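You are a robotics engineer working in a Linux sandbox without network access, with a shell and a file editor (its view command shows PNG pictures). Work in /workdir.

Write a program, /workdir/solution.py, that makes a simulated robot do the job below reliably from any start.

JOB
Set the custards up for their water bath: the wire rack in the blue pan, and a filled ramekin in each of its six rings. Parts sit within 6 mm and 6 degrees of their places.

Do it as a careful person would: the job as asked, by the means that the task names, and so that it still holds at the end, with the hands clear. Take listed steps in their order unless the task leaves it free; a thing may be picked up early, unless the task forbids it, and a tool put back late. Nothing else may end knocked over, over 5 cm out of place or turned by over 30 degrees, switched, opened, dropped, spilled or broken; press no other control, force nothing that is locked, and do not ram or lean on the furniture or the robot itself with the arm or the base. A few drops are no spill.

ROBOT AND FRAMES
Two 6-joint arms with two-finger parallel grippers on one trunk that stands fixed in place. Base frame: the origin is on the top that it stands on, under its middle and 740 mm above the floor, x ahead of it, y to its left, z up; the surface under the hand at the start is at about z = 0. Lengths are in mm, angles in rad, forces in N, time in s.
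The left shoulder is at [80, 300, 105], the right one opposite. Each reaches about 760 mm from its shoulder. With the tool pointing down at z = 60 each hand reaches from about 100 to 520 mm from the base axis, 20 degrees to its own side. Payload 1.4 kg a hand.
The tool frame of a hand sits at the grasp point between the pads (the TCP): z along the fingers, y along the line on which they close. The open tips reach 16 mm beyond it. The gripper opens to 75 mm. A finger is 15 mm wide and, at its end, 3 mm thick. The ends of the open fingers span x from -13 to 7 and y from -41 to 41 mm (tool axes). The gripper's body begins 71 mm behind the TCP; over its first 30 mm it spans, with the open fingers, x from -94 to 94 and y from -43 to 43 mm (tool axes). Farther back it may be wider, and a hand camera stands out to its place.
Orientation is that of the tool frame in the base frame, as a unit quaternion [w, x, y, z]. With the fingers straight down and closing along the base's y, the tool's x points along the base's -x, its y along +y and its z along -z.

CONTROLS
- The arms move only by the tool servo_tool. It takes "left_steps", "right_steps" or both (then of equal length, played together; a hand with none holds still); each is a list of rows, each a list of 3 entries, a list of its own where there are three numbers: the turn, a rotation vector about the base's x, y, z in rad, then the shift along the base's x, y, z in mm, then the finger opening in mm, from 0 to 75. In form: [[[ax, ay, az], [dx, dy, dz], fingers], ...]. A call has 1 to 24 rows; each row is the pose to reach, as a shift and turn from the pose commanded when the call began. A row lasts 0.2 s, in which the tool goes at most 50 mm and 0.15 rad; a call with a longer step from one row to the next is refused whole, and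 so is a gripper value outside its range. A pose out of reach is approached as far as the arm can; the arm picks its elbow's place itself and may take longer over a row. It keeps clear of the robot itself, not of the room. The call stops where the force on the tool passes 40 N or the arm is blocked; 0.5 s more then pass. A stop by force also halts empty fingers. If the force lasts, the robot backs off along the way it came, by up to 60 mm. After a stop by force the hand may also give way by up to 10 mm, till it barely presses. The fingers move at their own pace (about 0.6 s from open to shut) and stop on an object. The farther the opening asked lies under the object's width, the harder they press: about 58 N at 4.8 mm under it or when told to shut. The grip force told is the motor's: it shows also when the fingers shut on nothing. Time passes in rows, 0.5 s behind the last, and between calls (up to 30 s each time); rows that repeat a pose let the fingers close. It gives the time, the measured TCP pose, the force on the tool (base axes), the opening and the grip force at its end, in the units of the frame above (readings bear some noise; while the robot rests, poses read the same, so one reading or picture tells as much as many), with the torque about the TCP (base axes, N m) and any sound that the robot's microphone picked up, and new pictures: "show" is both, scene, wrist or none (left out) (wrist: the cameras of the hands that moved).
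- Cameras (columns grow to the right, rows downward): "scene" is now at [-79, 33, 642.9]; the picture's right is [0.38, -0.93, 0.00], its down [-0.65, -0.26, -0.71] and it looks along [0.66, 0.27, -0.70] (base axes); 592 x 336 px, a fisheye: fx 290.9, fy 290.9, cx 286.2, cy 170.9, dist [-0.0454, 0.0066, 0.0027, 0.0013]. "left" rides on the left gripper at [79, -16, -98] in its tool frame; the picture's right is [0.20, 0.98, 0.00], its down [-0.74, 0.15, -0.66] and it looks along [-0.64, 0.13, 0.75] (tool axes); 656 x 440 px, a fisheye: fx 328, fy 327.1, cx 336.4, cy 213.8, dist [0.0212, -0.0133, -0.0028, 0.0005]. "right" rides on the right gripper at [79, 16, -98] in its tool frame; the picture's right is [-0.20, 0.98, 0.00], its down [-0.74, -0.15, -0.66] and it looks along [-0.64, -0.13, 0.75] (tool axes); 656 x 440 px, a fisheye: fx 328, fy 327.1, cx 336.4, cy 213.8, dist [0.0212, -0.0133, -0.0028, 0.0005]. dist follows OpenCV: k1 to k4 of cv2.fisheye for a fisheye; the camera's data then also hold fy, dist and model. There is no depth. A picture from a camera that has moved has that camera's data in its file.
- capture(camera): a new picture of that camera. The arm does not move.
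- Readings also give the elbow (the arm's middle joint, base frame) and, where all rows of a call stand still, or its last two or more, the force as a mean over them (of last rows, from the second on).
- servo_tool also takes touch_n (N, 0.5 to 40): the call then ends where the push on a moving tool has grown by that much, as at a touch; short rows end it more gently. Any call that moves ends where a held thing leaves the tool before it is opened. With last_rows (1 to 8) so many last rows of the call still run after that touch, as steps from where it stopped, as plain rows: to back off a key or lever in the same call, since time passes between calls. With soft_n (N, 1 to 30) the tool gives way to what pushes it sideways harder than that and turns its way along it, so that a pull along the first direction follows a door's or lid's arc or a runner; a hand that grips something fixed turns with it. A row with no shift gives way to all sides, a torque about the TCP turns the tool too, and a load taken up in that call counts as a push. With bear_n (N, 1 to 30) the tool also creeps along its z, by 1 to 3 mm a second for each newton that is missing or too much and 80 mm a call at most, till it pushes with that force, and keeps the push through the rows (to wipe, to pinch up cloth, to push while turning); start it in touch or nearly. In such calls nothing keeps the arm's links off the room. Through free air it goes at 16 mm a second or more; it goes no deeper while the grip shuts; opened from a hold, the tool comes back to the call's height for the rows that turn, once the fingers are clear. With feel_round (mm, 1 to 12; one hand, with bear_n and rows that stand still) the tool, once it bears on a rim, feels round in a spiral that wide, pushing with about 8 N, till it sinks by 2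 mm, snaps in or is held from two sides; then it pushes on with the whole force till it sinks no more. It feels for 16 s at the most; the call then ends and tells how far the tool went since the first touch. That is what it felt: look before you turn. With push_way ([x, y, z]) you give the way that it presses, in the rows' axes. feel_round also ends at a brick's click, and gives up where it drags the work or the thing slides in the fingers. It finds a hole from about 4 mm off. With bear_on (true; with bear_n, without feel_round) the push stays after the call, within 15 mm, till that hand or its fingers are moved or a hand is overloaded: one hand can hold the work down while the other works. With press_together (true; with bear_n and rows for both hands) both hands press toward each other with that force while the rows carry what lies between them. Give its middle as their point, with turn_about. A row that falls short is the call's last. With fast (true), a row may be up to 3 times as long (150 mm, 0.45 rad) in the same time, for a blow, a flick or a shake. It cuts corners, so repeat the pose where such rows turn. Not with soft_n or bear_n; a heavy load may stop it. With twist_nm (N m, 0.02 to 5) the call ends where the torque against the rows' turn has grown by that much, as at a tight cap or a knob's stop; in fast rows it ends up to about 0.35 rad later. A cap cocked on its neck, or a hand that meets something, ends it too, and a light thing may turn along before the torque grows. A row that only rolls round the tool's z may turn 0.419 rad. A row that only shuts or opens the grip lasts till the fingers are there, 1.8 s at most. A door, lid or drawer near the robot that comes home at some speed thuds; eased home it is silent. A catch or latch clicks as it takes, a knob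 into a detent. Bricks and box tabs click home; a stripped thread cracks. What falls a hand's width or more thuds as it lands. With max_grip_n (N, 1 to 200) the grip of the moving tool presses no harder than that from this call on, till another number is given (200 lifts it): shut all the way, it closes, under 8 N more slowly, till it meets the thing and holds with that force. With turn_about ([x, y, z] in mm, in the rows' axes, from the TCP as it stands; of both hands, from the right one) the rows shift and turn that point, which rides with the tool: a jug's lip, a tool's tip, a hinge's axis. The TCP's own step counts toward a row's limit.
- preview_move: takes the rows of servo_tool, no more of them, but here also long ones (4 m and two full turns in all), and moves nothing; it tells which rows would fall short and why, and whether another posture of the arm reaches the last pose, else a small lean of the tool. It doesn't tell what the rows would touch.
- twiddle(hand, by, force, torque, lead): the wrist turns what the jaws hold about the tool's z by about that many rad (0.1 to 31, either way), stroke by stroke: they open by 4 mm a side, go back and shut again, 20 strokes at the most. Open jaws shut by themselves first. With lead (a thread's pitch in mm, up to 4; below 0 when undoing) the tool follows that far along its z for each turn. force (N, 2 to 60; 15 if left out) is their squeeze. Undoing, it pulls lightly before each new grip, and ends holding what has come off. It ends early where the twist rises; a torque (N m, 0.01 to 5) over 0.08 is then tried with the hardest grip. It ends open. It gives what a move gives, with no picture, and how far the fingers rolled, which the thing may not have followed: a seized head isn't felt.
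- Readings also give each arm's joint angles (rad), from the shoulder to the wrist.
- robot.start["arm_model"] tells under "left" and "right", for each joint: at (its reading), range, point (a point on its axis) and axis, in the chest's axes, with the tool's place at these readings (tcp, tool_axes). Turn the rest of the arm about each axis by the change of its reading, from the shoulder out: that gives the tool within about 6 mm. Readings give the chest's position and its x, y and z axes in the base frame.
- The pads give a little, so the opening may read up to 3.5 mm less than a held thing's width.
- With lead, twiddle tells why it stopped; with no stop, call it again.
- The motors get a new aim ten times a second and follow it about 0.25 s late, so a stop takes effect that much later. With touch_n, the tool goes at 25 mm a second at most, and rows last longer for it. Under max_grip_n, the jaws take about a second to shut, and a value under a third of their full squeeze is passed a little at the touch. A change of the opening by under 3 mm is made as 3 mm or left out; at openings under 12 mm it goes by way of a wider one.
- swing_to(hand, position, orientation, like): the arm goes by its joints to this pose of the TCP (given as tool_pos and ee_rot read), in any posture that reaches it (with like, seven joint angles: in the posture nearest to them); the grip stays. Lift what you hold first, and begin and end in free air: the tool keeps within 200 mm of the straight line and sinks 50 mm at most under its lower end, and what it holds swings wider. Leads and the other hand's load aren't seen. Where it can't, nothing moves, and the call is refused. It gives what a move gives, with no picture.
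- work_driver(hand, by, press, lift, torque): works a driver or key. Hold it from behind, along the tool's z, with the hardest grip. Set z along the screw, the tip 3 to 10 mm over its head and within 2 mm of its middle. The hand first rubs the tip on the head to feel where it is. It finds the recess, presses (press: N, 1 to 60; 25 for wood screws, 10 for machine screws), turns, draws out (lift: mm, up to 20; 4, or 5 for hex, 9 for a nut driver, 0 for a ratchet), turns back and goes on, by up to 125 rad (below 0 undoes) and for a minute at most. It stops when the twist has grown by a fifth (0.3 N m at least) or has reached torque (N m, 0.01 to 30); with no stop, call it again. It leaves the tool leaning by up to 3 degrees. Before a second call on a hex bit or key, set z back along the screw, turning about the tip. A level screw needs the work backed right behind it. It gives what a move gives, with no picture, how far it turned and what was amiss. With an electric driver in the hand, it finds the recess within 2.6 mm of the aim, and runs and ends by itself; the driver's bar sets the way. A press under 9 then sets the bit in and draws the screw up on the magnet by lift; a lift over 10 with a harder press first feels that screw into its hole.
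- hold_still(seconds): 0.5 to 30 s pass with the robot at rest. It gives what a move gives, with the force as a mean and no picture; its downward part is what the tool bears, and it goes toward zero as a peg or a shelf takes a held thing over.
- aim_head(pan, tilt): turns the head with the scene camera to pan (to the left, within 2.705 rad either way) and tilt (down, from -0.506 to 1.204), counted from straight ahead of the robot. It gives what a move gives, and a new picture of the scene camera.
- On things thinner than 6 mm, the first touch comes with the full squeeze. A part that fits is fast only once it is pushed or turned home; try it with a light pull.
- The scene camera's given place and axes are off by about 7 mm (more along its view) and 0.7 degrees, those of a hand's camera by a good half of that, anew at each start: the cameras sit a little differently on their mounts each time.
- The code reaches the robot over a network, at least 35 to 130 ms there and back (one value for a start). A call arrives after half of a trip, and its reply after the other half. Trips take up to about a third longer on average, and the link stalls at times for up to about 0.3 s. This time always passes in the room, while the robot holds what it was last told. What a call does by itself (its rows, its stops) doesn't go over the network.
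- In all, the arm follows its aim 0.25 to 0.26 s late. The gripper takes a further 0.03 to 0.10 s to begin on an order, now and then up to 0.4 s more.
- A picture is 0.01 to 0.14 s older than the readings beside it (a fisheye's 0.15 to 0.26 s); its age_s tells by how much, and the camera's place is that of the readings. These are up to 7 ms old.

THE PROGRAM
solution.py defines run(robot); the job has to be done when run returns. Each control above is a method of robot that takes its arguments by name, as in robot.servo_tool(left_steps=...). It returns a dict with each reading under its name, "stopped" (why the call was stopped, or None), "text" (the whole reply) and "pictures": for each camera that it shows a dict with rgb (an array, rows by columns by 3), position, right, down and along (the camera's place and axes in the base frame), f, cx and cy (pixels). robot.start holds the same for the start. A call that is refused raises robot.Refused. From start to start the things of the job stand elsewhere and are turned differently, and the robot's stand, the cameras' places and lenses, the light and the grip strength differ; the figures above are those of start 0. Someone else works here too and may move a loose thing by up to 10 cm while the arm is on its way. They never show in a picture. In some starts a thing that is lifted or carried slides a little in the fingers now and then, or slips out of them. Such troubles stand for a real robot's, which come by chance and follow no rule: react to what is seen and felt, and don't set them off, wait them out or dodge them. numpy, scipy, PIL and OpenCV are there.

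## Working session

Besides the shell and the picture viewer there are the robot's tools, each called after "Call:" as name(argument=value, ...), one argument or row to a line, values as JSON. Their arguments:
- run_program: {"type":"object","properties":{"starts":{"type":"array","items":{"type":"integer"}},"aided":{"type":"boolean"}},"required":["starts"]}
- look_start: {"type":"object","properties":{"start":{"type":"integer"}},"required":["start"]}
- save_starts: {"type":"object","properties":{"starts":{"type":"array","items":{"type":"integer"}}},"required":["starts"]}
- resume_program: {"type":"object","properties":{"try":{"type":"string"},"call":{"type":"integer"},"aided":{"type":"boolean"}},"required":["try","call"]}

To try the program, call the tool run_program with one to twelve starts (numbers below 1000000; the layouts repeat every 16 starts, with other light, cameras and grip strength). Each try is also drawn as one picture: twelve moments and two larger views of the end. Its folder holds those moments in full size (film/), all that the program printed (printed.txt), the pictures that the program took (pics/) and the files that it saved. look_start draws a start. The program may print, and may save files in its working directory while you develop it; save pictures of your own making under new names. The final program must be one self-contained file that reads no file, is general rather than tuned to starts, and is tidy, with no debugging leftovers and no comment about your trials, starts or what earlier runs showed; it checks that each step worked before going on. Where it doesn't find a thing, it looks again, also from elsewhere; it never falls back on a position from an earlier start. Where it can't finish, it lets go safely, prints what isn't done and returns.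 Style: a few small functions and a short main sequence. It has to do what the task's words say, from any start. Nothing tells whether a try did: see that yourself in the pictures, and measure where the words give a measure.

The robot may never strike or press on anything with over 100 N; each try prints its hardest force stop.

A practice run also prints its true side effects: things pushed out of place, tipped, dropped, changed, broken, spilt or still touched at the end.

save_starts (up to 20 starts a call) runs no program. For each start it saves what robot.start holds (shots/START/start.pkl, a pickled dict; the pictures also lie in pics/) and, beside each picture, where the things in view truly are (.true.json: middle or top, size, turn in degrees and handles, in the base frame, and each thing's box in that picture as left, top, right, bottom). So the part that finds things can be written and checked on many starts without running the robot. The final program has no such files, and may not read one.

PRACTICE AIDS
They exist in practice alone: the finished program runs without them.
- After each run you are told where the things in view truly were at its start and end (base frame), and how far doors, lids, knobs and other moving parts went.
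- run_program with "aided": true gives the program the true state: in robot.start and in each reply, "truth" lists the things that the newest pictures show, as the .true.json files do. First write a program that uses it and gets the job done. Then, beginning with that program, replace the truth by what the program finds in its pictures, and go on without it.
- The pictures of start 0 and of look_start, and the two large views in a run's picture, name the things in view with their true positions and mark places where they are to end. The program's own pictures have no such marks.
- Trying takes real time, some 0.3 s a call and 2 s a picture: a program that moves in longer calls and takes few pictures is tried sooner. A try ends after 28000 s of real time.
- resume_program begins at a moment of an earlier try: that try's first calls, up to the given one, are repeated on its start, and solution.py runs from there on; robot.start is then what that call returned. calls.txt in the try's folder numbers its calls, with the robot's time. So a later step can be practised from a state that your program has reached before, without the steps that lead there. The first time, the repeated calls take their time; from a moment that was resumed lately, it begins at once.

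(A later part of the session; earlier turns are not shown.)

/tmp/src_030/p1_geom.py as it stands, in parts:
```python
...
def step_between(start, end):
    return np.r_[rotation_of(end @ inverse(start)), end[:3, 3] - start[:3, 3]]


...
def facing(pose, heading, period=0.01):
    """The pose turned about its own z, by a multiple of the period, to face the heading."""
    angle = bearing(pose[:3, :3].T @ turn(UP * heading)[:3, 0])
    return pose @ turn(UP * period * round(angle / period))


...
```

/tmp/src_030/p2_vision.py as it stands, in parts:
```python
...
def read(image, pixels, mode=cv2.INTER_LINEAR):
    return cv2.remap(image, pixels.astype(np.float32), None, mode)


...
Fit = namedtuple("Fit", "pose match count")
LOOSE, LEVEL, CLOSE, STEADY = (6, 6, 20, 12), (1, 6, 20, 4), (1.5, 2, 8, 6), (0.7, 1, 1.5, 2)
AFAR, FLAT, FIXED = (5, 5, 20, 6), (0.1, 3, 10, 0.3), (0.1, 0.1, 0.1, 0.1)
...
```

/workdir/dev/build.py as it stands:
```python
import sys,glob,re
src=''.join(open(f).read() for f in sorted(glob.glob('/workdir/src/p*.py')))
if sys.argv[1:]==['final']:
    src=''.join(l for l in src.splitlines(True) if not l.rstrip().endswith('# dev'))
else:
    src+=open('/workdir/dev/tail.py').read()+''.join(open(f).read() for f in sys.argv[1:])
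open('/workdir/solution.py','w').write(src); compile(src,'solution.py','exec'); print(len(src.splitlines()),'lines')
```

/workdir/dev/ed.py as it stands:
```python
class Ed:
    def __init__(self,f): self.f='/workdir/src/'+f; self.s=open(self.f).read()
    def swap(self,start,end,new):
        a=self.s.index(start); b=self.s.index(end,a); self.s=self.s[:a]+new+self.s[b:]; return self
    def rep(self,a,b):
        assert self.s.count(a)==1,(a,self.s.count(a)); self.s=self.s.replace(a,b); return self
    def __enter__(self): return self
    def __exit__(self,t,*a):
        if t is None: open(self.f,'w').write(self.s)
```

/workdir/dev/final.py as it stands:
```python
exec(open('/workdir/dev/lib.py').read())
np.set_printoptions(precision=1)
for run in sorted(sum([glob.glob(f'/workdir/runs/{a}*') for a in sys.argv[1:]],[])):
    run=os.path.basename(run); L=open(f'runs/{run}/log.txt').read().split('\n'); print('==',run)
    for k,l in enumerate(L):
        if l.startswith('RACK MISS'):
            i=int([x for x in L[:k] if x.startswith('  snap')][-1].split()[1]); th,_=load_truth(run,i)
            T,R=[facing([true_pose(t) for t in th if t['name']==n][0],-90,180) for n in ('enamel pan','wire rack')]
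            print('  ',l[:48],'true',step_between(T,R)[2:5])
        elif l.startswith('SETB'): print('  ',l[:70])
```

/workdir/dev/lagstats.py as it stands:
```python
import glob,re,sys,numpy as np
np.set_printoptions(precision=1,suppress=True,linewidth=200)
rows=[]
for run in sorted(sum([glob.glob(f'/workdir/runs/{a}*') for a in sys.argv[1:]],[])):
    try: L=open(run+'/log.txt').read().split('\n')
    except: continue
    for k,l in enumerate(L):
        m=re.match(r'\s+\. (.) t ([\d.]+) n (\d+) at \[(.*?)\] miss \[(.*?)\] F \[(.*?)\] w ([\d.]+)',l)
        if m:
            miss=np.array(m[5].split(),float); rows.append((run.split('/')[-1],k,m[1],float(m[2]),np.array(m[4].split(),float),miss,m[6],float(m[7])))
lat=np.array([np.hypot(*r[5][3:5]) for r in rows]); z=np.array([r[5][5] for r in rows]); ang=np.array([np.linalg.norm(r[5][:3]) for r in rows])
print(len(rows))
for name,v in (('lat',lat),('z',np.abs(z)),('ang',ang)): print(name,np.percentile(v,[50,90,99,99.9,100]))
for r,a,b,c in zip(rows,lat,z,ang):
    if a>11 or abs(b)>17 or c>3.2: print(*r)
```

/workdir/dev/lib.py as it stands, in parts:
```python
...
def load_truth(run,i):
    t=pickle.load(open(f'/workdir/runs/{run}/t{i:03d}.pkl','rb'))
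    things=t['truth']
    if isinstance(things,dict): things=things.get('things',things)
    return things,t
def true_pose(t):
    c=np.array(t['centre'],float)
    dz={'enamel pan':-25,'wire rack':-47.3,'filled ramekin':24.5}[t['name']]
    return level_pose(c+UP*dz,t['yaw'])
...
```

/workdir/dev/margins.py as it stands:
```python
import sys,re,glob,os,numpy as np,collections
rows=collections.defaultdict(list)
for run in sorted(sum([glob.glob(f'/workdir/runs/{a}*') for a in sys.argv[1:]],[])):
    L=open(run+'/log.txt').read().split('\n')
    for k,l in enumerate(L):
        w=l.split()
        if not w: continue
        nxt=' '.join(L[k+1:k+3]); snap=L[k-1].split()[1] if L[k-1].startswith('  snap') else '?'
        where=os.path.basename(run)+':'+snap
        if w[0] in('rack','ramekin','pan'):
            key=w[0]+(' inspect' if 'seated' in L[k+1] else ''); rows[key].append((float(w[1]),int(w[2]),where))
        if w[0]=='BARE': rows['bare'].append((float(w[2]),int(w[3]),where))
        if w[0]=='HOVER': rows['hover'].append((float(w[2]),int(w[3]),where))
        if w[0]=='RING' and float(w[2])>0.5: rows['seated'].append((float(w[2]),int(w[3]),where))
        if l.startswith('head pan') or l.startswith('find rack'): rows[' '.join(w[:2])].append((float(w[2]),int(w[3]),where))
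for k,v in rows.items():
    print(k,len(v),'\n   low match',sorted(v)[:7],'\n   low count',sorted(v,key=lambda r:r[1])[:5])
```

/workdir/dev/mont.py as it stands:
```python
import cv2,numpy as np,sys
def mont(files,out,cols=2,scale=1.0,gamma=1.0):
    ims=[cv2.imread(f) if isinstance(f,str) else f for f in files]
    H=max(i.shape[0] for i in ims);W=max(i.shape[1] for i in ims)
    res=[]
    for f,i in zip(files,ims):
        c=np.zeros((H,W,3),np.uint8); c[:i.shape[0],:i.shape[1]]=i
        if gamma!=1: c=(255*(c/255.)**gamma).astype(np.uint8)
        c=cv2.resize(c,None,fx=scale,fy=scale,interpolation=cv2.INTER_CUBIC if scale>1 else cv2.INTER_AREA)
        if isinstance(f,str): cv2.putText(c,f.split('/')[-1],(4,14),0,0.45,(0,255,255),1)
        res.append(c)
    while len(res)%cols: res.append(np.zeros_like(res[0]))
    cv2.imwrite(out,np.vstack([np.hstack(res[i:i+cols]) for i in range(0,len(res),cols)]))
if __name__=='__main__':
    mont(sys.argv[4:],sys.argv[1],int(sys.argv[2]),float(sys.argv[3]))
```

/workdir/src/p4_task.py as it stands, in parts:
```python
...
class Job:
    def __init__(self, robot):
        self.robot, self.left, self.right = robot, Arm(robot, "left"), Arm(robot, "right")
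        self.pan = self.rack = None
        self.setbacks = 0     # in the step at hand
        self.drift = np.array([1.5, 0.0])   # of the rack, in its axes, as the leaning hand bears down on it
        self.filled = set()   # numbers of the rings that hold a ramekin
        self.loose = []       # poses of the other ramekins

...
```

Call:
run_program(
  starts=[41,48,49,50,51,52,53,54],
  aided=true,
)

```text
start 41: the program ran to its end; ended at 855 s after 558 calls; force stops 0; side effects: none; picture: runs/031_start41/film.png
truly, at the start (base frame, mm): enamel pan middle [386.0, 235.0, 25.0], turned -86.0 degrees; wire rack middle [414.0, 566.0, 47.0], turned 0.0 degrees; filled ramekin middle [154.0, -203.0, 31.0], turned -103.0 degrees; filled ramekin middle [292.0, -192.0, 34.0], turned -127.0 degrees; filled ramekin middle [480.0, -151.0, 34.0], turned -6.0 degrees; filled ramekin middle [129.0, 4.0, 29.0], turned -28.0 degrees; filled ramekin middle [329.0, -27.0, 34.0], turned 4.0 degrees; filled ramekin middle [447.0, -22.0, 34.0], turned 27.0 degrees; bath leaflet middle [623.0, 230.0, 133.0], turned -90.0 degrees; ramekin board middle [331.0, -86.0, 5.0], turned -88.0 degrees
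truly, at the end (base frame, mm): enamel pan middle [386.0, 235.0, 25.0], turned -86.0 degrees; wire rack middle [386.0, 234.0, 51.0], turned -86.0 degrees; filled ramekin middle [449.0, 132.0, 37.0], turned 3.0 degrees; filled ramekin middle [332.0, 229.0, 37.0], turned -21.0 degrees; filled ramekin middle [340.0, 121.0, 37.0], turned 100.0 degrees; filled ramekin middle [432.0, 346.0, 37.0], turned 147.0 degrees; filled ramekin middle [442.0, 239.0, 37.0], turned 60.0 degrees; filled ramekin middle [325.0, 338.0, 37.0], turned -173.0 degrees; ramekin board middle [331.0, -86.0, 5.0], turned -88.0 degrees
Setback: cannot see the ramekin
The rack and all six ramekins are set.

start 48: the program ran to its end; ended at 1059 s after 655 calls; force stops 0; side effects: none; picture: runs/031_start48/film.png
truly, at the start (base frame, mm): enamel pan middle [395.0, 216.0, 25.0], turned -91.0 degrees; wire rack middle [358.0, 568.0, 47.0], turned -3.0 degrees; filled ramekin middle [194.0, -211.0, 31.0], turned -54.0 degrees; filled ramekin middle [355.0, -171.0, 34.0], turned -76.0 degrees; filled ramekin middle [472.0, -189.0, 34.0], turned -53.0 degrees; filled ramekin middle [174.0, 28.0, 24.0], turned -96.0 degrees; filled ramekin middle [373.0, -53.0, 34.0], turned -7.0 degrees; filled ramekin middle [491.0, -72.0, 34.0], turned 16.0 degrees; ramekin board middle [364.0, -112.0, 5.0], turned -99.0 degrees; bath leaflet middle [623.0, 230.0, 133.0], turned -90.0 degrees
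truly, at the end (base frame, mm): enamel pan middle [396.0, 216.0, 25.0], turned -91.0 degrees; wire rack middle [394.0, 216.0, 51.0], turned -91.0 degrees; filled ramekin middle [445.0, 108.0, 37.0], turned -68.0 degrees; filled ramekin middle [342.0, 325.0, 37.0], turned 85.0 degrees; filled ramekin middle [337.0, 108.0, 37.0], turned 41.0 degrees; filled ramekin middle [450.0, 323.0, 37.0], turned -28.0 degrees; filled ramekin middle [448.0, 215.0, 37.0], turned 133.0 degrees; filled ramekin middle [340.0, 218.0, 37.0], turned 132.0 degrees; ramekin board middle [364.0, -112.0, 5.0], turned -99.0 degrees
Setback: stopped in row 5 (left hand): the held thing left the tool; the commanded pose is now the measured one
Setback: stopped in row 5 (left hand): the held thing left the tool; the commanded pose is now the measured one
Setback: stopped in row 6 (left hand): the held thing left the tool; the commanded pose is now the measured one
The rack and all six ramekins are set.

start 49: the program ran to its end; ended at 899 s after 569 calls; force stops 0; side effects: none; picture: runs/031_start49/film.png
truly, at the start (base frame, mm): enamel pan middle [376.0, 221.0, 25.0], turned -89.0 degrees; wire rack middle [354.0, 580.0, 47.0], turned -5.0 degrees; filled ramekin middle [211.0, -231.0, 24.0], turned -176.0 degrees; filled ramekin middle [345.0, -165.0, 34.0], turned -75.0 degrees; filled ramekin middle [537.0, -241.0, 29.0], turned 157.0 degrees; filled ramekin middle [178.0, 101.0, 24.0], turned 7.0 degrees; filled ramekin middle [361.0, -47.0, 34.0], turned -6.0 degrees; filled ramekin middle [479.0, -64.0, 34.0], turned 17.0 degrees; ramekin board middle [353.0, -106.0, 5.0], turned -98.0 degrees; bath leaflet middle [623.0, 230.0, 133.0], turned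 -90.0 degrees
truly, at the end (base frame, mm): enamel pan middle [376.0, 221.0, 25.0], turned -89.0 degrees; wire rack middle [372.0, 223.0, 51.0], turned -89.0 degrees; filled ramekin middle [317.0, 333.0, 37.0], turned -50.0 degrees; filled ramekin middle [429.0, 116.0, 37.0], turned 78.0 degrees; filled ramekin middle [318.0, 114.0, 37.0], turned -68.0 degrees; filled ramekin middle [424.0, 331.0, 37.0], turned 72.0 degrees; filled ramekin middle [427.0, 223.0, 37.0], turned 49.0 degrees; filled ramekin middle [318.0, 221.0, 37.0], turned 102.0 degrees; ramekin board middle [353.0, -106.0, 5.0], turned -98.0 degrees
Setback: stopped in row 7 (left hand): the held thing left the tool; the commanded pose is now the measured one
The rack and all six ramekins are set.

start 50: the program ran to its end; ended at 893 s after 576 calls; force stops 0; side effects: none; picture: runs/031_start50/film.png
truly, at the start (base frame, mm): enamel pan middle [369.0, 240.0, 25.0], turned -88.0 degrees; wire rack middle [353.0, 549.0, 47.0], turned 0.0 degrees; filled ramekin middle [165.0, -206.0, 30.0], turned 12.0 degrees; filled ramekin middle [326.0, -152.0, 34.0], turned -75.0 degrees; filled ramekin middle [468.0, -247.0, 30.0], turned 55.0 degrees; filled ramekin middle [188.0, 108.0, 24.0], turned -96.0 degrees; filled ramekin middle [344.0, -35.0, 34.0], turned -6.0 degrees; filled ramekin middle [528.0, -106.0, 30.0], turned -141.0 degrees; bath leaflet middle [630.0, 223.0, 133.0], turned -89.0 degrees; ramekin board middle [335.0, -93.0, 5.0], turned -98.0 degrees
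truly, at the end (base frame, mm): enamel pan middle [369.0, 240.0, 25.0], turned -88.0 degrees; wire rack middle [367.0, 238.0, 51.0], turned -89.0 degrees; filled ramekin middle [425.0, 130.0, 37.0], turned 27.0 degrees; filled ramekin middle [310.0, 343.0, 37.0], turned 95.0 degrees; filled ramekin middle [316.0, 129.0, 37.0], turned 158.0 degrees; filled ramekin middle [419.0, 347.0, 37.0], turned -33.0 degrees; filled ramekin middle [421.0, 239.0, 37.0], turned 64.0 degrees; filled ramekin middle [314.0, 236.0, 37.0], turned -2.0 degrees; ramekin board middle [335.0, -93.0, 5.0], turned -98.0 degrees
Setback: stopped in row 6 (left hand): the held thing left the tool; the commanded pose is now the measured one
The rack and all six ramekins are set.

start 51: the program ran to its end; ended at 898 s after 586 calls; force stops 0; side effects: none; picture: runs/031_start51/film.png
truly, at the start (base frame, mm): enamel pan middle [370.0, 217.0, 25.0], turned -89.0 degrees; wire rack middle [341.0, 539.0, 47.0], turned 5.0 degrees; filled ramekin middle [227.0, -235.0, 30.0], turned -98.0 degrees; filled ramekin middle [338.0, -238.0, 30.0], turned 91.0 degrees; filled ramekin middle [509.0, -221.0, 34.0], turned 65.0 degrees; filled ramekin middle [242.0, -38.0, 34.0], turned -25.0 degrees; filled ramekin middle [360.0, -47.0, 34.0], turned -2.0 degrees; filled ramekin middle [479.0, -55.0, 34.0], turned 21.0 degrees; ramekin board middle [356.0, -106.0, 5.0], turned -94.0 degrees; bath leaflet middle [623.0, 230.0, 133.0], turned -90.0 degrees
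truly, at the end (base frame, mm): enamel pan middle [370.0, 217.0, 25.0], turned -89.0 degrees; wire rack middle [370.0, 216.0, 51.0], turned -89.0 degrees; filled ramekin middle [314.0, 322.0, 37.0], turned 48.0 degrees; filled ramekin middle [317.0, 214.0, 37.0], turned -170.0 degrees; filled ramekin middle [319.0, 108.0, 37.0], turned 178.0 degrees; filled ramekin middle [422.0, 325.0, 37.0], turned 40.0 degrees; filled ramekin middle [425.0, 217.0, 37.0], turned 149.0 degrees; filled ramekin middle [427.0, 108.0, 37.0], turned 135.0 degrees; ramekin board middle [356.0, -106.0, 5.0], turned -94.0 degrees
The rack and all six ramekins are set.

start 52: the program ran to its end; ended at 979 s after 603 calls; force stops 0; side effects: none; picture: runs/031_start52/film.png
truly, at the start (base frame, mm): enamel pan middle [389.0, 224.0, 25.0], turned -90.0 degrees; wire rack middle [344.0, 558.0, 47.0], turned 5.0 degrees; filled ramekin middle [181.0, -256.0, 24.0], turned 100.0 degrees; filled ramekin middle [385.0, -153.0, 34.0], turned -1.0 degrees; filled ramekin middle [539.0, -187.0, 30.0], turned 67.0 degrees; filled ramekin middle [126.0, 8.0, 24.0], turned 7.0 degrees; filled ramekin middle [337.0, -42.0, 34.0], turned 4.0 degrees; filled ramekin middle [494.0, -64.0, 34.0], turned 174.0 degrees; ramekin board middle [339.0, -102.0, 5.0], turned -88.0 degrees; bath leaflet middle [627.0, 212.0, 133.0], turned -91.0 degrees
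truly, at the end (base frame, mm): enamel pan middle [389.0, 224.0, 25.0], turned -90.0 degrees; wire rack middle [388.0, 223.0, 51.0], turned -90.0 degrees; filled ramekin middle [335.0, 332.0, 37.0], turned -128.0 degrees; filled ramekin middle [444.0, 115.0, 37.0], turned 153.0 degrees; filled ramekin middle [335.0, 115.0, 37.0], turned 180.0 degrees; filled ramekin middle [443.0, 332.0, 37.0], turned 73.0 degrees; filled ramekin middle [444.0, 224.0, 37.0], turned 73.0 degrees; filled ramekin middle [334.0, 222.0, 37.0], turned -86.0 degrees; ramekin board middle [339.0, -102.0, 5.0], turned -88.0 degrees
Setback: the ramekin has been moved
The rack and all six ramekins are set.

start 53: the program ran to its end; ended at 915 s after 589 calls; force stops 0; side effects: none; picture: runs/031_start53/film.png
truly, at the start (base frame, mm): enamel pan middle [391.0, 242.0, 25.0], turned -89.0 degrees; wire rack middle [344.0, 550.0, 47.0], turned 1.0 degrees; filled ramekin middle [191.0, -228.0, 30.0], turned -33.0 degrees; filled ramekin middle [354.0, -242.0, 30.0], turned -84.0 degrees; filled ramekin middle [542.0, -225.0, 31.0], turned 31.0 degrees; filled ramekin middle [233.0, -8.0, 34.0], turned -95.0 degrees; filled ramekin middle [371.0, -46.0, 34.0], turned 0.0 degrees; filled ramekin middle [490.0, -50.0, 34.0], turned 23.0 degrees; ramekin board middle [369.0, -105.0, 5.0], turned -92.0 degrees; bath leaflet middle [628.0, 245.0, 133.0], turned -91.0 degrees
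truly, at the end (base frame, mm): enamel pan middle [391.0, 242.0, 25.0], turned -89.0 degrees; wire rack middle [390.0, 241.0, 51.0], turned -89.0 degrees; filled ramekin middle [447.0, 134.0, 37.0], turned 86.0 degrees; filled ramekin middle [336.0, 239.0, 37.0], turned 4.0 degrees; filled ramekin middle [338.0, 132.0, 37.0], turned 130.0 degrees; filled ramekin middle [442.0, 350.0, 37.0], turned -25.0 degrees; filled ramekin middle [445.0, 243.0, 37.0], turned 93.0 degrees; filled ramekin middle [335.0, 349.0, 37.0], turned -141.0 degrees; ramekin board middle [369.0, -105.0, 5.0], turned -92.0 degrees; bath leaflet middle [628.0, 245.0, 133.0], turned -91.0 degrees
The rack and all six ramekins are set.

start 54: the program ran to its end; ended at 845 s after 559 calls; force stops 0; side effects: none; picture: runs/031_start54/film.png
truly, at the start (base frame, mm): enamel pan middle [391.0, 218.0, 25.0], turned -90.0 degrees; wire rack middle [346.0, 577.0, 47.0], turned -5.0 degrees; filled ramekin middle [249.0, -154.0, 34.0], turned -90.0 degrees; filled ramekin middle [368.0, -154.0, 34.0], turned -67.0 degrees; filled ramekin middle [496.0, -234.0, 29.0], turned 12.0 degrees; filled ramekin middle [173.0, 19.0, 29.0], turned -34.0 degrees; filled ramekin middle [368.0, -36.0, 34.0], turned 2.0 degrees; filled ramekin middle [487.0, -36.0, 34.0], turned 25.0 degrees; bath leaflet middle [623.0, 230.0, 133.0], turned -90.0 degrees; ramekin board middle [368.0, -95.0, 5.0], turned -90.0 degrees
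truly, at the end (base frame, mm): enamel pan middle [391.0, 218.0, 25.0], turned -90.0 degrees; wire rack middle [389.0, 216.0, 51.0], turned -90.0 degrees; filled ramekin middle [444.0, 108.0, 37.0], turned 50.0 degrees; filled ramekin middle [334.0, 215.0, 37.0], turned 17.0 degrees; filled ramekin middle [336.0, 108.0, 37.0], turned 111.0 degrees; filled ramekin middle [443.0, 323.0, 37.0], turned 104.0 degrees; filled ramekin middle [444.0, 216.0, 37.0], turned 88.0 degrees; filled ramekin middle [336.0, 323.0, 37.0], turned -160.0 degrees; ramekin board middle [368.0, -95.0, 5.0], turned -90.0 degrees
The rack and all six ramekins are set.
```

```bash
cd /workdir; python3 dev/final.py 031; python3 dev/margins.py 031; python3 dev/lagstats.py 031; grep -n -B14 -A3 "SETBACK" runs/031_start41/log.txt | cut -c1-200
```

```text
== 031_start41
   RACK MISS 0.99 [ 0.  -0.  -0.3  0.  -0.8  3.3] 0 true [-0. -1. -1.]
   SETBACK 631.4 cannot see the ramekin
== 031_start48
   RACK MISS 1.0 [-0.   0.  -0.2 -1.7 -0.2  3.2] 0. true [ 0. -2.  0.]
   SETBACK 455.4 stopped in row 5 (left hand): the held thing left the to
   SETBACK 643.5 stopped in row 5 (left hand): the held thing left the to
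   SETBACK 823.1 stopped in row 6 (left hand): the held thing left the to
== 031_start49
   RACK MISS 0.98 [ 0.  -0.   0.8 -1.3  0.4  3.2] 0 true [-0. -3.  0.]
   SETBACK 530.9 stopped in row 7 (left hand): the held thing left the to
== 031_start50
   RACK MISS 1.0 [-0.   0.  -0.  -1.8 -2.1  3.2] 0. true [-1. -2. -2.]
   SETBACK 531.7 stopped in row 6 (left hand): the held thing left the to
== 031_start51
   RACK MISS 0.99 [-0.  -0.   0.2  0.9 -1.4  3.2] 0 true [-0.  0. -1.]
== 031_start52
   RACK MISS 0.99 [-0.  -0.   0.4 -0.1 -0.8  3.3] 0 true [ 0. -1. -1.]
   SETBACK 163.2 the ramekin has been moved
== 031_start53
   RACK MISS 1.0 [ 0.  -0.  -0.  -1.3 -1.2  3.4] 1. true [-0. -1. -1.]
== 031_start54
   RACK MISS 0.94 [-0.  -0.   0.5 -0.9 -1.8  3.2] 1 true [ 0. -2. -2.]
head pan 8 
   low match [(1.0, 206, '031_start41:0'), (1.0, 206, '031_start48:0'), (1.0, 206, '031_start49:0'), (1.0, 206, '031_start50:0'), (1.0, 206, '031_start51:0'), (1.0, 206, '031_start52:0'), (1.0, 206, '031_start53:0')] 
   low count [(1.0, 206, '031_start41:0'), (1.0, 206, '031_start48:0'), (1.0, 206, '031_start49:0'), (1.0, 206, '031_start50:0'), (1.0, 206, '031_start51:0')]
find rack 8 
   low match [(0.81, 329, '031_start53:1'), (0.87, 383, '031_start41:1'), (0.88, 369, '031_start52:1'), (0.88, 382, '031_start54:1'), (0.9, 358, '031_start51:1'), (0.91, 395, '031_start48:1'), (0.92, 361, '031_start50:1')] 
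   low count [(0.81, 329, '031_start53:1'), (0.9, 358, '031_start51:1'), (0.92, 361, '031_start50:1'), (0.88, 369, '031_start52:1'), (0.88, 382, '031_start54:1')]
rack 336 
   low match [(0.75, 157, '031_start53:12'), (0.75, 157, '031_start53:13'), (0.76, 348, '031_start53:3'), (0.77, 160, '031_start53:14'), (0.78, 50, '031_start51:87'), (0.78, 189, '031_start53:9'), (0.79, 212, '031_start53:8')] 
   low count [(0.91, 40, '031_start50:80'), (0.78, 50, '031_start51:87'), (0.93, 51, '031_start50:114'), (0.95, 55, '031_start50:82'), (0.86, 56, '031_start50:84')]
pan 16 
   low match [(0.94, 67, '031_start53:6'), (0.98, 118, '031_start54:5'), (0.99, 68, '031_start54:6'), (0.99, 109, '031_start49:5'), (1.0, 65, '031_start48:6'), (1.0, 65, '031_start50:6'), (1.0, 67, '031_start52:6')] 
   low count [(1.0, 65, '031_start48:6'), (1.0, 65, '031_start50:6'), (1.0, 67, '031_start52:6'), (0.94, 67, '031_start53:6'), (0.99, 68, '031_start54:6')]
hover 8 
   low match [(0.89, 64, '031_start52:15'), (0.9, 63, '031_start48:15'), (0.94, 67, '031_start49:15'), (0.97, 70, '031_start41:15'), (0.98, 61, '031_start54:15'), (0.99, 67, '031_start51:15'), (0.99, 69, '031_start53:15')] 
   low count [(0.98, 61, '031_start54:15'), (0.9, 63, '031_start48:15'), (0.89, 64, '031_start52:15'), (0.94, 67, '031_start49:15'), (0.99, 67, '031_start51:15')]
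rack inspect 151 
   low match [(0.81, 148, '031_start53:146'), (0.83, 143, '031_start53:179'), (0.83, 148, '031_start53:183'), (0.84, 143, '031_start53:171'), (0.84, 164, '031_start50:181'), (0.84, 275, '031_start48:118'), (0.85, 242, '031_start53:94')] 
   low count [(0.89, 101, '031_start51:176'), (0.91, 102, '031_start48:197'), (0.97, 102, '031_start50:173'), (0.96, 102, '031_start50:177'), (0.91, 104, '031_start53:173')]
bare 55 
   low match [(0.73, 35, '031_start48:86'), (0.73, 35, '031_start53:22'), (0.73, 36, '031_start41:60'), (0.73, 36, '031_start50:22'), (0.77, 34, '031_start41:41'), (0.77, 36, '031_start52:57'), (0.78, 36, '031_start53:70')] 
   low count [(0.88, 31, '031_start50:104'), (0.91, 32, '031_start48:120'), (0.77, 34, '031_start41:41'), (0.97, 34, '031_start49:103'), (0.73, 35, '031_start48:86')]
ramekin 617 
   low match [(0.1, 12, '031_start41:125'), (0.74, 73, '031_start49:70'), (0.74, 73, '031_start49:96'), (0.75, 74, '031_start54:148'), (0.75, 75, '031_start48:146'), (0.75, 75, '031_start54:70'), (0.75, 76, '031_start48:112')] 
   low count [(0.1, 12, '031_start41:125'), (0.74, 73, '031_start49:70'), (0.74, 73, '031_start49:96'), (0.75, 74, '031_start54:148'), (0.75, 75, '031_start48:146')]
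seated 96 
   low match [(0.8, 139, '031_start49:177'), (0.82, 136, '031_start54:170'), (0.82, 143, '031_start49:86'), (0.83, 143, '031_start54:86'), (0.86, 148, '031_start49:38'), (0.87, 150, '031_start49:175'), (0.88, 151, '031_start49:57')] 
   low count [(0.82, 136, '031_start54:170'), (0.8, 139, '031_start49:177'), (0.82, 143, '031_start49:86'), (0.83, 143, '031_start54:86'), (0.89, 147, '031_start41:172')]
2571
lat [  1.1   3.2   5.7   8.4 110.7]
z [ 1.3  4.9 12.7 15.8 17.8]
ang [ 0.4  1.   1.9  2.9 20.5]
031_start41 412 r 465.0 [444.3 -33.   60.6] [ -2.2   2.5   0.1  -3.6  -5.4 -14.9] 1.3, 1.8, -2.9 3.8
031_start48 380 l 455.4 [253.6 101.3 163. ] [ -0.8  -0.2 -20.5 -94.2 -58.1   5.9] -0.3, -0.4, 0.6 0.0
031_start48 538 l 643.5 [151.   58.3 112. ] [ -0.4   0.9  -0.    1.   -2.3 -17.8] -0.7, -1.1, -1.1 0.0
552-    . r t 615.0 n 6 at [196.   73.1  79.7] miss [-0.5  0.2 -0.   0.8 -0.3 -5.5] F [-0.4, -0.7, -1.0] w 21.6  
553-    . r t 616.8 n 6 at [196.8  72.6 153.4] miss [ 0.5 -0.1  0.   0.9 -0.4  3.3] F [-1.0, -3.2, -1.8] w 21.6  
554-    . r t 620.9 n 18 at [ 284.5 -427.6  151.2] miss [ 0.3 -0.3 -0.  -0.6  2.5  1.1] F [-1.0, -0.1, -2.1] w 21.6  
555-FILL 4 [154.6  84.8  49.7   0.1  -0.3  76.1]
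556-    . l t 625.1 n 18 at [143.7 110.4 149.8] miss [-0.8 -0.1  0.5  1.4 -1.9  0.2] F [1.3, -1.4, 1.0] w 21.6  
557-   cup? 1.0 128 [154.8  81.9  48.8   0.6  -0.3   0. ]
558-   cup? 1.0 126 [154.9  81.9  48.7   0.8  -0.1   0. ]
559-  snap 124 cups
560-   pinch -1 12 12.0 -0.0
561-    . l t 628.5 n 4 at [143.5 111.2 148.9] miss [ 0.1  0.  -0.  -0.1  0.4 -0.5] F [0.6, -0.9, 0.7] w 27.6  
562-    . l t 630.3 n 6 at [114.1  70.5  96.5] miss [ 0.6  0.2  0.1 -0.8  2.4  1.1] F [0.2, -0.5, 1.6] w 27.6  
563-   search ramekin 0.1 12 -> 0.14 16
564-  snap 125 ramekin
565-ramekin 0.1 12 [166.6  95.4  61.2   0.2  -0.6 -66.5] d [ 0.2 -0.5 -0.  11.8 13.5 12.3]
566:SETBACK 631.4 cannot see the ramekin
567-    . l t 633.3 n 5 at [112.8  70.2 147.2] miss [ 0.3  0.1 -0.1 -1.4 -0.4 -2.9] F [1.4, -0.9, -1.0] w 27.6  
568-    . l t 636.1 n 11 at [317.7 241.2 152.3] miss [ 0.  -0.7 -0.3 -0.6  0.2  2.6] F [-1.8, 0.5, -1.6] w 27.6  
569-  snap 126 rack
```

```bash
cd /workdir; cat > dev/rackstats.py <<'E'
exec(open('/workdir/dev/lib.py').read())
import re
np.set_printoptions(precision=1,suppress=True)
A=[]
for run in sorted(sum([glob.glob(f'/workdir/runs/{a}*') for a in sys.argv[1:]],[])):
    run=os.path.basename(run); L=open(f'runs/{run}/log.txt').read().split('\n')
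    def miss(i):
        th,_=load_truth(run,i)
        T,R=[facing([true_pose(t) for t in th if t['name']==n][0],-90,180) for n in ('enamel pan','wire rack')]
        return step_between(T,R)[3:5]
    ks=[k for k,l in enumerate(L) if l.startswith('RACK MISS')]
    if len(ks)!=1: continue
    k=ks[0]; i=int([x for x in L[:k] if x.startswith('  snap')][-1].split()[1]); j=int([x for x in L if x.startswith('  snap') and 'seated' in x][-1].split()[1])
    seen=np.array(re.search(r'\[(.*?)\]',L[k])[1].split(),float)[3:5]
    A.append(np.r_[seen,miss(i),miss(j)]); print(run,A[-1])
A=np.array(A); print(A.mean(0),A.std(0))
E
python3 dev/rackstats.py 028 029 030 031
```

```text
028_start17 [-2.  -0.2 -3.  -1.  -3.  -1. ]
028_start18 [-0.9 -2.  -2.  -2.  -2.  -2. ]
028_start21 [-1.7 -0.6 -1.   0.  -1.   0. ]
029_start32 [ 0.6 -1.2  1.  -1.   1.  -1. ]
029_start33 [-0.8 -0.8 -2.  -1.  -2.  -1. ]
029_start34 [-0.  -0.7 -1.   0.  -1.   0. ]
029_start35 [ 1.2 -0.2  0.   0.   0.   0. ]
029_start37 [-2.2 -1.  -3.  -1.  -2.  -1. ]
029_start38 [-2.9  0.3 -3.   0.  -3.   0. ]
029_start39 [-1.   0.1 -2.   0.  -2.  -1. ]
029_start40 [-0.2 -1.1 -1.  -1.  -1.  -1. ]
029_start41 [ 0.6 -2.5  0.  -2.   0.  -2. ]
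029_start42 [-1.1  0.5 -2.   0.  -2.   0. ]
029_start43 [-0.8 -0.1 -2.  -1.  -2.  -1. ]
030_start40 [-0.4 -1.3 -1.  -1.  -1.  -1. ]
030_start41 [ 0.9 -0.7  0.  -1.   0.  -1. ]
030_start44 [-0.8  1.  -2.   1.  -2.   1. ]
030_start45 [-3.8 -0.2 -4.   0.  -4.   0. ]
030_start46 [1.5 0.6 1.  0.  1.  0. ]
031_start41 [ 0.  -0.8 -1.  -1.   0.  -1. ]
031_start48 [-1.7 -0.2 -2.   0.  -2.   0. ]
031_start49 [-1.3  0.4 -3.   0.  -4.   2. ]
031_start50 [-1.8 -2.1 -2.  -2.  -2.  -2. ]
031_start51 [ 0.9 -1.4  0.  -1.   0.  -1. ]
031_start52 [-0.1 -0.8 -1.  -1.  -1.  -1. ]
031_start53 [-1.3 -1.2 -1.  -1.  -1.  -1. ]
031_start54 [-0.9 -1.8 -2.  -2.  -2.  -2. ]
[-0.7 -0.7 -1.4 -0.7 -1.4 -0.7] [1.2 0.9 1.2 0.8 1.3 0.9]
```

```bash
cd /workdir; cat > /tmp/s.py <<'E'
exec(open('/workdir/dev/lib.py').read())
run='031_start49'; last=None
for i in range(15,180):
    try: th,_=load_truth(run,i)
    except Exception: continue
    R=[true_pose(t) for t in th if t['name']=='wire rack']
    if R:
        p=tuple(np.round(R[0][:3,3],1))
        if p!=last: print(i,p); last=p
E
python3 /tmp/s.py; grep -n "SETB\|OVER\|FILL" runs/031_start49/log.txt
```

```text
15 (np.float64(374.0), np.float64(218.0), np.float64(61.7))
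16 (np.float64(373.0), np.float64(221.0), np.float64(3.7))
118 (np.float64(372.0), np.float64(223.0), np.float64(3.7))
63:HOVER pan 0.94 67 [376.1 220.4  -0.8  -0.    0.7 -89.1] [-0.1 -0.1  0.4  1.3  0.1  1.8]
107:FILL 0 [169.7 106.4  53.6  -0.1   0.1  -0. ]
157:OVER 1.72 [ 0.  -0.4 -0.1  0.3  0.3 -0.3]
183:FILL 1 [362.8 -44.4  54.7   3.2   1.7   0.1]
240:OVER 2.08 [-0.1 -0.1  0.1  0.7 -0.1  0.1]
317:FILL 2 [154.   69.6  49.3   0.1  -0.2  75.8]
372:OVER 1.8 [-0.1 -0.2 -0.1  0.4 -0.2 -0.2]
436:FILL 3 [154.3  70.4  49.5   0.3  -0.5  75.4]
452:SETBACK 530.9 stopped in row 7 (left hand): the held thing left the tool; the commanded pose is now the measured one
470:FILL 3 [145.7  80.3  52.4   3.1   1.1  -0. ]
520:OVER 3.36 [ 0.1 -0.1  0.1  0.1  0.3  1.4]
587:FILL 4 [154.2  70.1  49.    0.3  -0.3  75.6]
638:OVER 1.31 [-0.1 -0.7  0.1  0.6 -0.5 -0.7]
703:FILL 5 [155.2  70.1  49.2  -0.   -0.9  75.4]
756:OVER 1.35 [-0.3 -0.   0.2 -0.6 -0.1 -0.7]
```

```bash
cd /workdir; sed -n 496,530p runs/031_start49/log.txt | cut -c1-180; cat > /tmp/s.py <<'E'
exec(open('/workdir/dev/lib.py').read())
import pickle
np.set_printoptions(precision=1,suppress=True)
run='031_start49'
for i in range(110,120):
    th,_=load_truth(run,i)
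    print(i,[(t['name'][:4],np.round(true_pose(t)[:3,3]).tolist()) for t in th if 'ram' in t['name'] and 'board' not in t['name'] or 'rack' in t['name']])
E
python3 /tmp/s.py
```

```text
    . l t 585.3 n 4 at [318.7 330.  157.9] miss [-0.1 -0.4  0.2  2.   0.2 -0. ] F [0.3, -0.5, -1.4] w 3.1  
CREPT [-0.   0.   0.1  0.   0.5  0. ]
  snap 112 ramekin
ramekin 0.96 90 [318.6 330.5 157.9  -0.4   0.1   6.9] d [-0.1 -0.  -0.   0.   0.  -0. ]
  snap 113 rack
rack 0.93 251 [372.5 223.3   2.3   0.1  -0.  -88.7] d [ 0.  -0.   0.  -0.5  0.2 -0.1]
    . l t 589.0 n 8 at [314.2 330.  105.5] miss [-0.1  0.4  0.2 -1.8  0.1  0.4] F [1.1, -0.2, -0.6] w 3.1  
    . l t 590.4 n 4 at [316.1 330.  104.7] miss [-0.1 -0.1 -0.1  0.3  0.  -0.6] F [1.3, 0.1, -1.3] w 3.1  
  snap 114 ramekin
ramekin 0.96 90 [316.  330.  104.7   0.2   0.1   6.5] d [-0.1  0.1  0.  -0.1 -0.1  0. ]
  snap 115 rack
rack 0.91 247 [373.8 221.8   2.9  -0.1  -0.1 -88.9] d [ 0.1 -0.2 -0.1  1.2 -1.5  0.5]
    . l t 593.4 n 5 at [316.9 329.3  88.9] miss [-0.3 -0.  -0.2 -0.7  0.8  1.5] F [0.9, 0.6, -1.8] w 3.1  
  snap 116 ramekin
ramekin 0.94 88 [317.  329.3  88.9  -0.1   0.1   6.4] d [ 0.   0.   0.   0.1 -0.  -0. ]
  snap 117 rack
rack 0.92 212 [374.2 220.9   1.4   0.    0.3 -89.2] d [-0.4  0.2 -0.4  0.4 -0.9 -1.5]
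    . l t 596.3 n 4 at [319.6 328.   84. ] miss [ 0.1 -0.4 -0.2  0.7 -0.5  1.4] F [-0.1, 0.5, -1.9] w 3.1  
    . l t 597.7 n 4 at [318.6 328.3  81.4] miss [ 0.1  0.3  0.3 -0.1  0.  -1.7] F [-0.4, 0.5, -3.0] w 3.1  
    . l t 599.1 n 4 at [318.3 328.6  72.4] miss [ 0.1 -0.   0.  -0.4  0.1  0.9] F [0.7, -0.2, -1.2] w 3.1  
    . l t 600.5 n 4 at [318.1 328.6  65.1] miss [ 0.1  0.   0.  -0.6  0.1  0.6] F [0.6, -0.5, -1.3] w 3.1  
    . l t 601.9 n 4 at [318.9 328.   60.9] miss [ 0.1  0.1 -0.1  0.2 -0.5  0.7] F [-0.7, 0.6, 0.3] w 3.1  
    . l t 603.3 n 4 at [318.4 328.8  59.9] miss [ 0.1  0.   0.1 -0.2  0.3  3.9] F [2.6, -1.2, 3.7] w 3.1  
    . l t 604.7 n 4 at [318.9 328.7  59.9] miss [ 0.1 -0.1  0.1  0.3  0.3  4.9] F [4.9, -1.5, 7.7] w 3.1  
OVER 3.36 [ 0.1 -0.1  0.1  0.1  0.3  1.4]
    . l t 606.7 n 4 at [322.1 283.4  69.4] miss [-0.9 -0.1 -0.1  0.2 -2.7  0.1] F [-0.1, -0.4, 0.2] w 21.9  
    . l t 608.5 n 6 at [322.9 287.2  89.3] miss [  1.3  -0.1  -0.    0.6   3.9 -10. ] F [-1.4, 0.3, -1.5] w 21.9  
    . l t 610.3 n 6 at [324.1 287.1 150.9] miss [-0.  -0.2 -0.1  1.2 -0.1  0.9] F [1.8, -0.3, -0.4] w 21.9  
    . l t 612.4 n 7 at [300.3 335.5 151.1] miss [ 0.4 -0.   0.1  0.6  0.7  1.1] F [-0.4, -0.6, 0.5] w 21.9  
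  snap 118 rack
rack 0.86 261 [372.  223.4   1.5   0.6   0.1 -89.5] d [ 0.2  0.6 -0.2 -2.1  2.5  0.1]
  snap 119 seated
RING 3 0.92 160 [-3.   1.6 -0.9] 0.88
    . l t 615.6 n 6 at [295.6 229.7 150.2] miss [-0.6  0.2 -0.5 -3.9  1.   0.2] F [-1.8, 1.4, -1.1] w 21.9  
  snap 120 rack
110 [('wire', [373.0, 221.0, 4.0]), ('fill', [322.0, 324.0, 160.0]), ('fill', [430.0, 115.0, 62.0]), ('fill', [537.0, -241.0, 54.0]), ('fill', [425.0, 329.0, 62.0]), ('fill', [428.0, 221.0, 62.0]), ('fill', [479.0, -64.0, 58.0])]
111 [('wire', [373.0, 221.0, 4.0]), ('fill', [322.0, 324.0, 160.0]), ('fill', [430.0, 115.0, 62.0]), ('fill', [537.0, -241.0, 54.0]), ('fill', [425.0, 329.0, 62.0]), ('fill', [428.0, 221.0, 62.0]), ('fill', [479.0, -64.0, 58.0])]
112 [('wire', [373.0, 221.0, 4.0]), ('fill', [320.0, 328.0, 158.0]), ('fill', [430.0, 115.0, 62.0]), ('fill', [537.0, -241.0, 54.0]), ('fill', [425.0, 329.0, 62.0]), ('fill', [428.0, 221.0, 62.0]), ('fill', [479.0, -64.0, 58.0])]
113 [('wire', [373.0, 221.0, 4.0]), ('fill', [320.0, 328.0, 158.0]), ('fill', [430.0, 115.0, 62.0]), ('fill', [537.0, -241.0, 54.0]), ('fill', [425.0, 329.0, 62.0]), ('fill', [428.0, 221.0, 62.0]), ('fill', [479.0, -64.0, 58.0])]
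114 [('wire', [373.0, 221.0, 4.0]), ('fill', [315.0, 329.0, 106.0]), ('fill', [430.0, 115.0, 62.0]), ('fill', [537.0, -241.0, 54.0]), ('fill', [425.0, 329.0, 62.0]), ('fill', [428.0, 221.0, 62.0]), ('fill', [479.0, -64.0, 58.0])]
115 [('wire', [373.0, 221.0, 4.0]), ('fill', [315.0, 329.0, 106.0]), ('fill', [430.0, 115.0, 62.0]), ('fill', [537.0, -241.0, 54.0]), ('fill', [425.0, 329.0, 62.0]), ('fill', [428.0, 221.0, 62.0]), ('fill', [479.0, -64.0, 58.0])]
116 [('wire', [373.0, 221.0, 4.0]), ('fill', [316.0, 329.0, 90.0]), ('fill', [430.0, 115.0, 62.0]), ('fill', [537.0, -241.0, 54.0]), ('fill', [425.0, 329.0, 62.0]), ('fill', [428.0, 221.0, 62.0]), ('fill', [479.0, -64.0, 58.0])]
117 [('wire', [373.0, 221.0, 4.0]), ('fill', [316.0, 329.0, 90.0]), ('fill', [430.0, 115.0, 62.0]), ('fill', [537.0, -241.0, 54.0]), ('fill', [425.0, 329.0, 62.0]), ('fill', [428.0, 221.0, 62.0]), ('fill', [479.0, -64.0, 58.0])]
118 [('wire', [372.0, 223.0, 4.0]), ('fill', [317.0, 333.0, 62.0]), ('fill', [429.0, 116.0, 62.0]), ('fill', [537.0, -241.0, 54.0]), ('fill', [424.0, 331.0, 62.0]), ('fill', [427.0, 223.0, 62.0]), ('fill', [479.0, -64.0, 58.0])]
119 [('wire', [372.0, 223.0, 4.0]), ('fill', [317.0, 333.0, 62.0]), ('fill', [429.0, 116.0, 62.0]), ('fill', [537.0, -241.0, 54.0]), ('fill', [424.0, 331.0, 62.0]), ('fill', [427.0, 223.0, 62.0]), ('fill', [479.0, -64.0, 58.0])]
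```

```bash
cd /workdir; grep -B9 -A1 "SETBACK" runs/031_start48/log.txt | cut -c1-200; for r in runs/02[89]* runs/03*; do grep -B2 "SETBACK.*held thing" $r/log.txt | grep "^    \." | tail -n +1 | grep "left the tool" | sed "s|^|$(basename $r)|" | cut -c1-150; done
```

```text
    . l t 444.7 n 4 at [187.6  78.2  55. ] miss [-0.2  0.7 -0.  -1.4 -0.5 -0.4] F [-1.6, 0.2, 2.6] w 4.2  
    . l t 446.7 n 7 at [149.3  64.7  65.9] miss [ 1.2  0.1 -0.1 -0.3  3.  -8.8] F [-0.1, 0.3, -4.0] w 4.2  
  snap 82 ramekin
ramekin 0.96 98 [148.5  66.3  64.6  -0.7  -1.8 -69.4] d [ 0.9 -1.6 -0.1 -0.8  1.6 -1.3]
    . l t 450.3 n 8 at [151.9  62.  130.6] miss [ 0.2 -1.  -0.1  2.4  0.   1.4] F [-1.5, 2.1, -3.2] w 4.2  
    . l t 452.1 n 6 at [189.   74.4 159.2] miss [-0.4  0.1  0.  -0.6 -0.4  0.9] F [-0.4, -1.3, -2.0] w 4.2  
  snap 83 ramekin
ramekin 0.84 84 [189.   74.4 159.   -0.2   0.3 -60. ] d [ 0.  -0.4  0.  -0.  -0.1 -0.2]
    . l t 455.4 n 11 at [253.6 101.3 163. ] miss [ -0.8  -0.2 -20.5 -94.2 -58.1   5.9] F [-0.3, -0.4, 0.6] w 0.0 stopped in row 5 (left hand): the held thing left the tool; the commanded pose is now t
SETBACK 455.4 stopped in row 5 (left hand): the held thing left the tool; the commanded pose is now the measured one
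    . l t 457.4 n 7 at [422.  129.7 151.6] miss [-0.4 -0.1 -0.2 -1.5 -1.8  1.6] F [-4.4, 1.9, -2.5] w 0.0  
--
    . l t 634.3 n 7 at [114.4  79.8  61.2] miss [-0.5  0.3 -0.  -0.  -0.9  1.6] F [1.2, 0.2, 0.8] w 28.3  
  snap 116 ramekin
ramekin 0.95 96 [ 151.7   58.5   49.8    0.6    0.6 -114.2] d [-0.5 -0.   0.   0.1 -1.3  0.6]
    . l t 637.1 n 4 at [114.   79.1  56.1] miss [-0.2 -0.1 -0.4 -0.5 -0.4  0.2] F [-0.2, 0.3, 1.3] w 28.3  
    . l t 638.7 n 4 at [115.4  79.5  55.6] miss [ 0.3 -0.3  0.2  1.3  0.4 -0.5] F [-0.5, 0.3, 2.2] w 4.8  
    . l t 640.7 n 7 at [146.8  66.4  66.3] miss [ 1.6  0.9 -0.4 -3.2  5.4 -7.7] F [0.0, 1.4, -3.7] w 4.8  
  snap 117 ramekin
ramekin 0.96 85 [ 147.    67.1   65.3    3.7   -3.  -114.7] d [ 1.6  1.7 -0.   0.2  0.7 -1. ]
    . l t 643.5 n 8 at [151.   58.3 112. ] miss [ -0.4   0.9  -0.    1.   -2.3 -17.8] F [-0.7, -1.1, -1.1] w 0.0 stopped in row 5 (left hand): the held thing left the tool; the commanded pose is now t
SETBACK 643.5 stopped in row 5 (left hand): the held thing left the tool; the commanded pose is now the measured one
    . l t 645.2 n 5 at [115.8  78.8 148.6] miss [-0.1 -0.   0.2  1.5  0.2 -1.4] F [-0.5, -2.5, -0.4] w 0.0  
--
    . l t 813.1 n 7 at [190.3  79.2  60.3] miss [-0.2 -0.  -0.1  0.5  0.   0.8] F [-0.4, -0.2, 1.1] w 28.3  
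  snap 150 ramekin
ramekin 0.91 99 [151.6  59.6  50.3   0.6   0.6 -69.2] d [-0.3  0.   0.   0.3 -1.   0.2]
    . l t 815.8 n 4 at [190.1  78.5  54.8] miss [ 0.3  0.1 -0.2  0.   0.3 -0.9] F [0.8, 1.0, 1.3] w 28.3  
    . l t 817.5 n 4 at [189.3  77.3  55.4] miss [-0.4  0.5 -0.  -0.8 -1.2  0.6] F [1.1, -0.2, 1.9] w 4.5  
    . l t 819.5 n 7 at [149.4  64.9  65.6] miss [ 1.3 -0.1 -0.  -0.6  3.1 -8.9] F [-0.8, 0.7, -3.3] w 4.2  
  snap 151 ramekin
ramekin 0.95 96 [149.2  65.3  63.9  -0.8  -1.9 -69.3] d [ 1.  -1.7 -0.1 -0.2  0.4 -1.7]
    . l t 823.1 n 8 at [149.6  59.  129.1] miss [-0.5 -0.1  0.1 -0.4 -2.9 -0.9] F [-1.7, 0.2, 0.3] w 0.0 stopped in row 6 (left hand): the held thing left the tool; the commanded pose is now the measu
SETBACK 823.1 stopped in row 6 (left hand): the held thing left the tool; the commanded pose is now the measured one
    . l t 824.5 n 4 at [187.2  77.2 149.4] miss [-0.  -0.  -0.1 -0.4  0.8 -0.6] F [-1.4, 1.3, -2.0] w 0.0  
028_start17    . r t 381.8 n 7 at [ 209.8 -231.8   66.8] miss [-0.1  0.4  0.  -0.5 -0.8 -5. ] F [-0.8, 0.9, -2.1] w 0.0 stopped in row 7 (right hand):
028_start17    . l t 481.9 n 14 at [182.9  72.2 165.4] miss [  -1.2   -1.   -35.7 -144.2 -100.3    8. ] F [-1.0, -0.1, -0.4] w 0.0 stopped in row 4 (l
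028_start18    . l t 158.1 n 7 at [186.2 111.6  70.6] miss [-0.1  0.9  0.  -2.5  0.7 -2.8] F [0.0, 0.2, -1.5] w 0.0 stopped in row 7 (left hand): the 
028_start21    . l t 272.5 n 9 at [371.3 -46.5 123.9] miss [ -2.2   1.2  -0.4   0.   -1.5 -36.3] F [1.2, 0.1, 0.4] w 0.0 stopped in row 4 (left hand):
028_start21    . l t 605.2 n 23 at [227.2 178.1 165.8] miss [   0.5   -1.3  -44.1 -127.3 -165.3    7.6] F [-1.0, -0.3, -1.7] w 0.0 stopped in row 10 (
028_start21    . r t 709.3 n 7 at [ 349.3 -248.6   66.5] miss [-0.7  1.4  0.1 -3.7 -0.4 -9.4] F [-0.3, 0.6, -3.5] w 0.0 stopped in row 7 (right hand):
029_start36    . l t 329.5 n 9 at [340.2 -41.9 154.1] miss [-0.8  0.  -0.3  2.6 -1.1 -7.6] F [-0.5, 2.3, -1.0] w 0.0 stopped in row 6 (left hand): the
029_start36    . r t 664.4 n 8 at [499.  -64.4 129.7] miss [ 0.6 -0.5  0.2  3.   2.4 -0.5] F [0.4, 0.0, 1.6] w 0.0 stopped in row 7 (right hand): the 
029_start37    . l t 333.9 n 6 at [449.8 238.7  98.1] miss [-0.7 -2.7 -0.1  5.9 -2.7  9. ] F [1.9, -0.2, 1.6] w 0.0 stopped in row 6 (left hand): the 
029_start37    . r t 646.9 n 8 at [ 355.4 -246.3  130.2] miss [ 1.1 -0.7  0.1  2.2  0.9 -0.5] F [0.4, -0.7, 1.1] w 0.0 stopped in row 7 (right hand): 
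030_start36    . l t 315.9 n 9 at [340.2 -40.9 155.6] miss [-1.3 -0.3 -0.1  2.7  0.6 -6. ] F [0.1, 0.3, 0.9] w 0.0 stopped in row 7 (left hand): the h
030_start45    . l t 71.1 n 9 at [375.6 572.3  65.9] miss [ -0.5   0.4  -0.3  -0.6  -0.7 -13.9] F [0.2, 0.0, 0.0] w 0.0 stopped in row 7 (left hand): 
030_start45    . l t 116.2 n 9 at [371.7 571.   73.7] miss [-0.5  0.7 -0.2 -0.3 -0.2 -6.1] F [-0.9, 0.5, 0.7] w 0.0 stopped in row 9 (left hand): the 
030_start45    . l t 410.5 n 8 at [151.4  28.2 133.2] miss [-0.3 -0.4 -0.1  0.6 -2.5  3.2] F [0.1, -0.7, -0.1] w 0.0 stopped in row 8 (left hand): the
031_start48    . l t 455.4 n 11 at [253.6 101.3 163. ] miss [ -0.8  -0.2 -20.5 -94.2 -58.1   5.9] F [-0.3, -0.4, 0.6] w 0.0 stopped in row 5 (left han
031_start48    . l t 643.5 n 8 at [151.   58.3 112. ] miss [ -0.4   0.9  -0.    1.   -2.3 -17.8] F [-0.7, -1.1, -1.1] w 0.0 stopped in row 5 (left han
031_start48    . l t 823.1 n 8 at [149.6  59.  129.1] miss [-0.5 -0.1  0.1 -0.4 -2.9 -0.9] F [-1.7, 0.2, 0.3] w 0.0 stopped in row 6 (left hand): the 
031_start49    . l t 530.9 n 7 at [152.7  71.5  67.6] miss [ 0.8 -0.2  0.1  0.2  2.  -5.8] F [0.0, -1.0, -0.8] w 0.0 stopped in row 7 (left hand): the
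031_start50    . l t 531.7 n 6 at [190.6  74.2 161. ] miss [-0.5 -0.9 -0.1  0.4 -0.7  2.7] F [-0.9, 0.3, -0.4] w 0.0 stopped in row 6 (left hand): the
```

```bash
cd /workdir; cat > /tmp/e.py <<'E'
exec(open('/workdir/dev/ed.py').read())
with Ed('p4_task.py') as e:
    e.rep("np.array([1.5, 0.0])   # of the rack","np.array([2.0, -1.3])  # of the rack")
with Ed('p2_vision.py') as e:
    e.rep("LOOSE, LEVEL, CLOSE, STEADY = (6, 6, 20, 12), (1, 6, 20, 4), (1.5, 2, 8, 6), (0.7, 1, 1.5, 2)","LOOSE, LEVEL, CLOSE = (6, 6, 20, 12), (1, 6, 20, 4), (1.5, 2, 8, 6)")
E
python3 /tmp/e.py; python3 dev/build.py final; cat > /tmp/unused.py <<'E'
import ast,re,collections
src=open('/workdir/solution.py').read(); t=ast.parse(src)
words=collections.Counter(re.findall(r'[A-Za-z_]\w*',src))
for n in ast.walk(t):
    names=[]
    if isinstance(n,(ast.FunctionDef,ast.ClassDef)): names=[n.name]
    elif isinstance(n,ast.Name) and isinstance(n.ctx,ast.Store): names=[n.id]
    elif isinstance(n,ast.Attribute) and isinstance(n.ctx,ast.Store): names=[n.attr]
    elif isinstance(n,ast.alias): names=[n.asname or n.name]
    for x in names:
        if words[x]<2 and x!='_': print('once:',x,getattr(n,'lineno',''))
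for f in ast.walk(t):
    if isinstance(f,ast.FunctionDef):
        st={n.id for n in ast.walk(f) if isinstance(n,ast.Name) and isinstance(n.ctx,ast.Store)}|{a.arg for a in f.args.args}
        ld={n.id for n in ast.walk(f) if isinstance(n,ast.Name) and isinstance(n.ctx,ast.Load)}
        if st-ld-{'_','self'}: print(f.name,st-ld-{'_','self'})
print([ (i+1,len(l)) for i,l in enumerate(src.split('\n')) if len(l)>125])
print(re.findall(r'.*(?:note\(|snap\(|truth|open\().*',src))
E
python3 /tmp/unused.py
```

```text
1186 lines
once: run 1177
custard_probe {'width'}
china_probe {'width'}
finger_probe {'width'}
rack_outline {'eye'}
[(1007, 129), (1013, 134)]
[]
```

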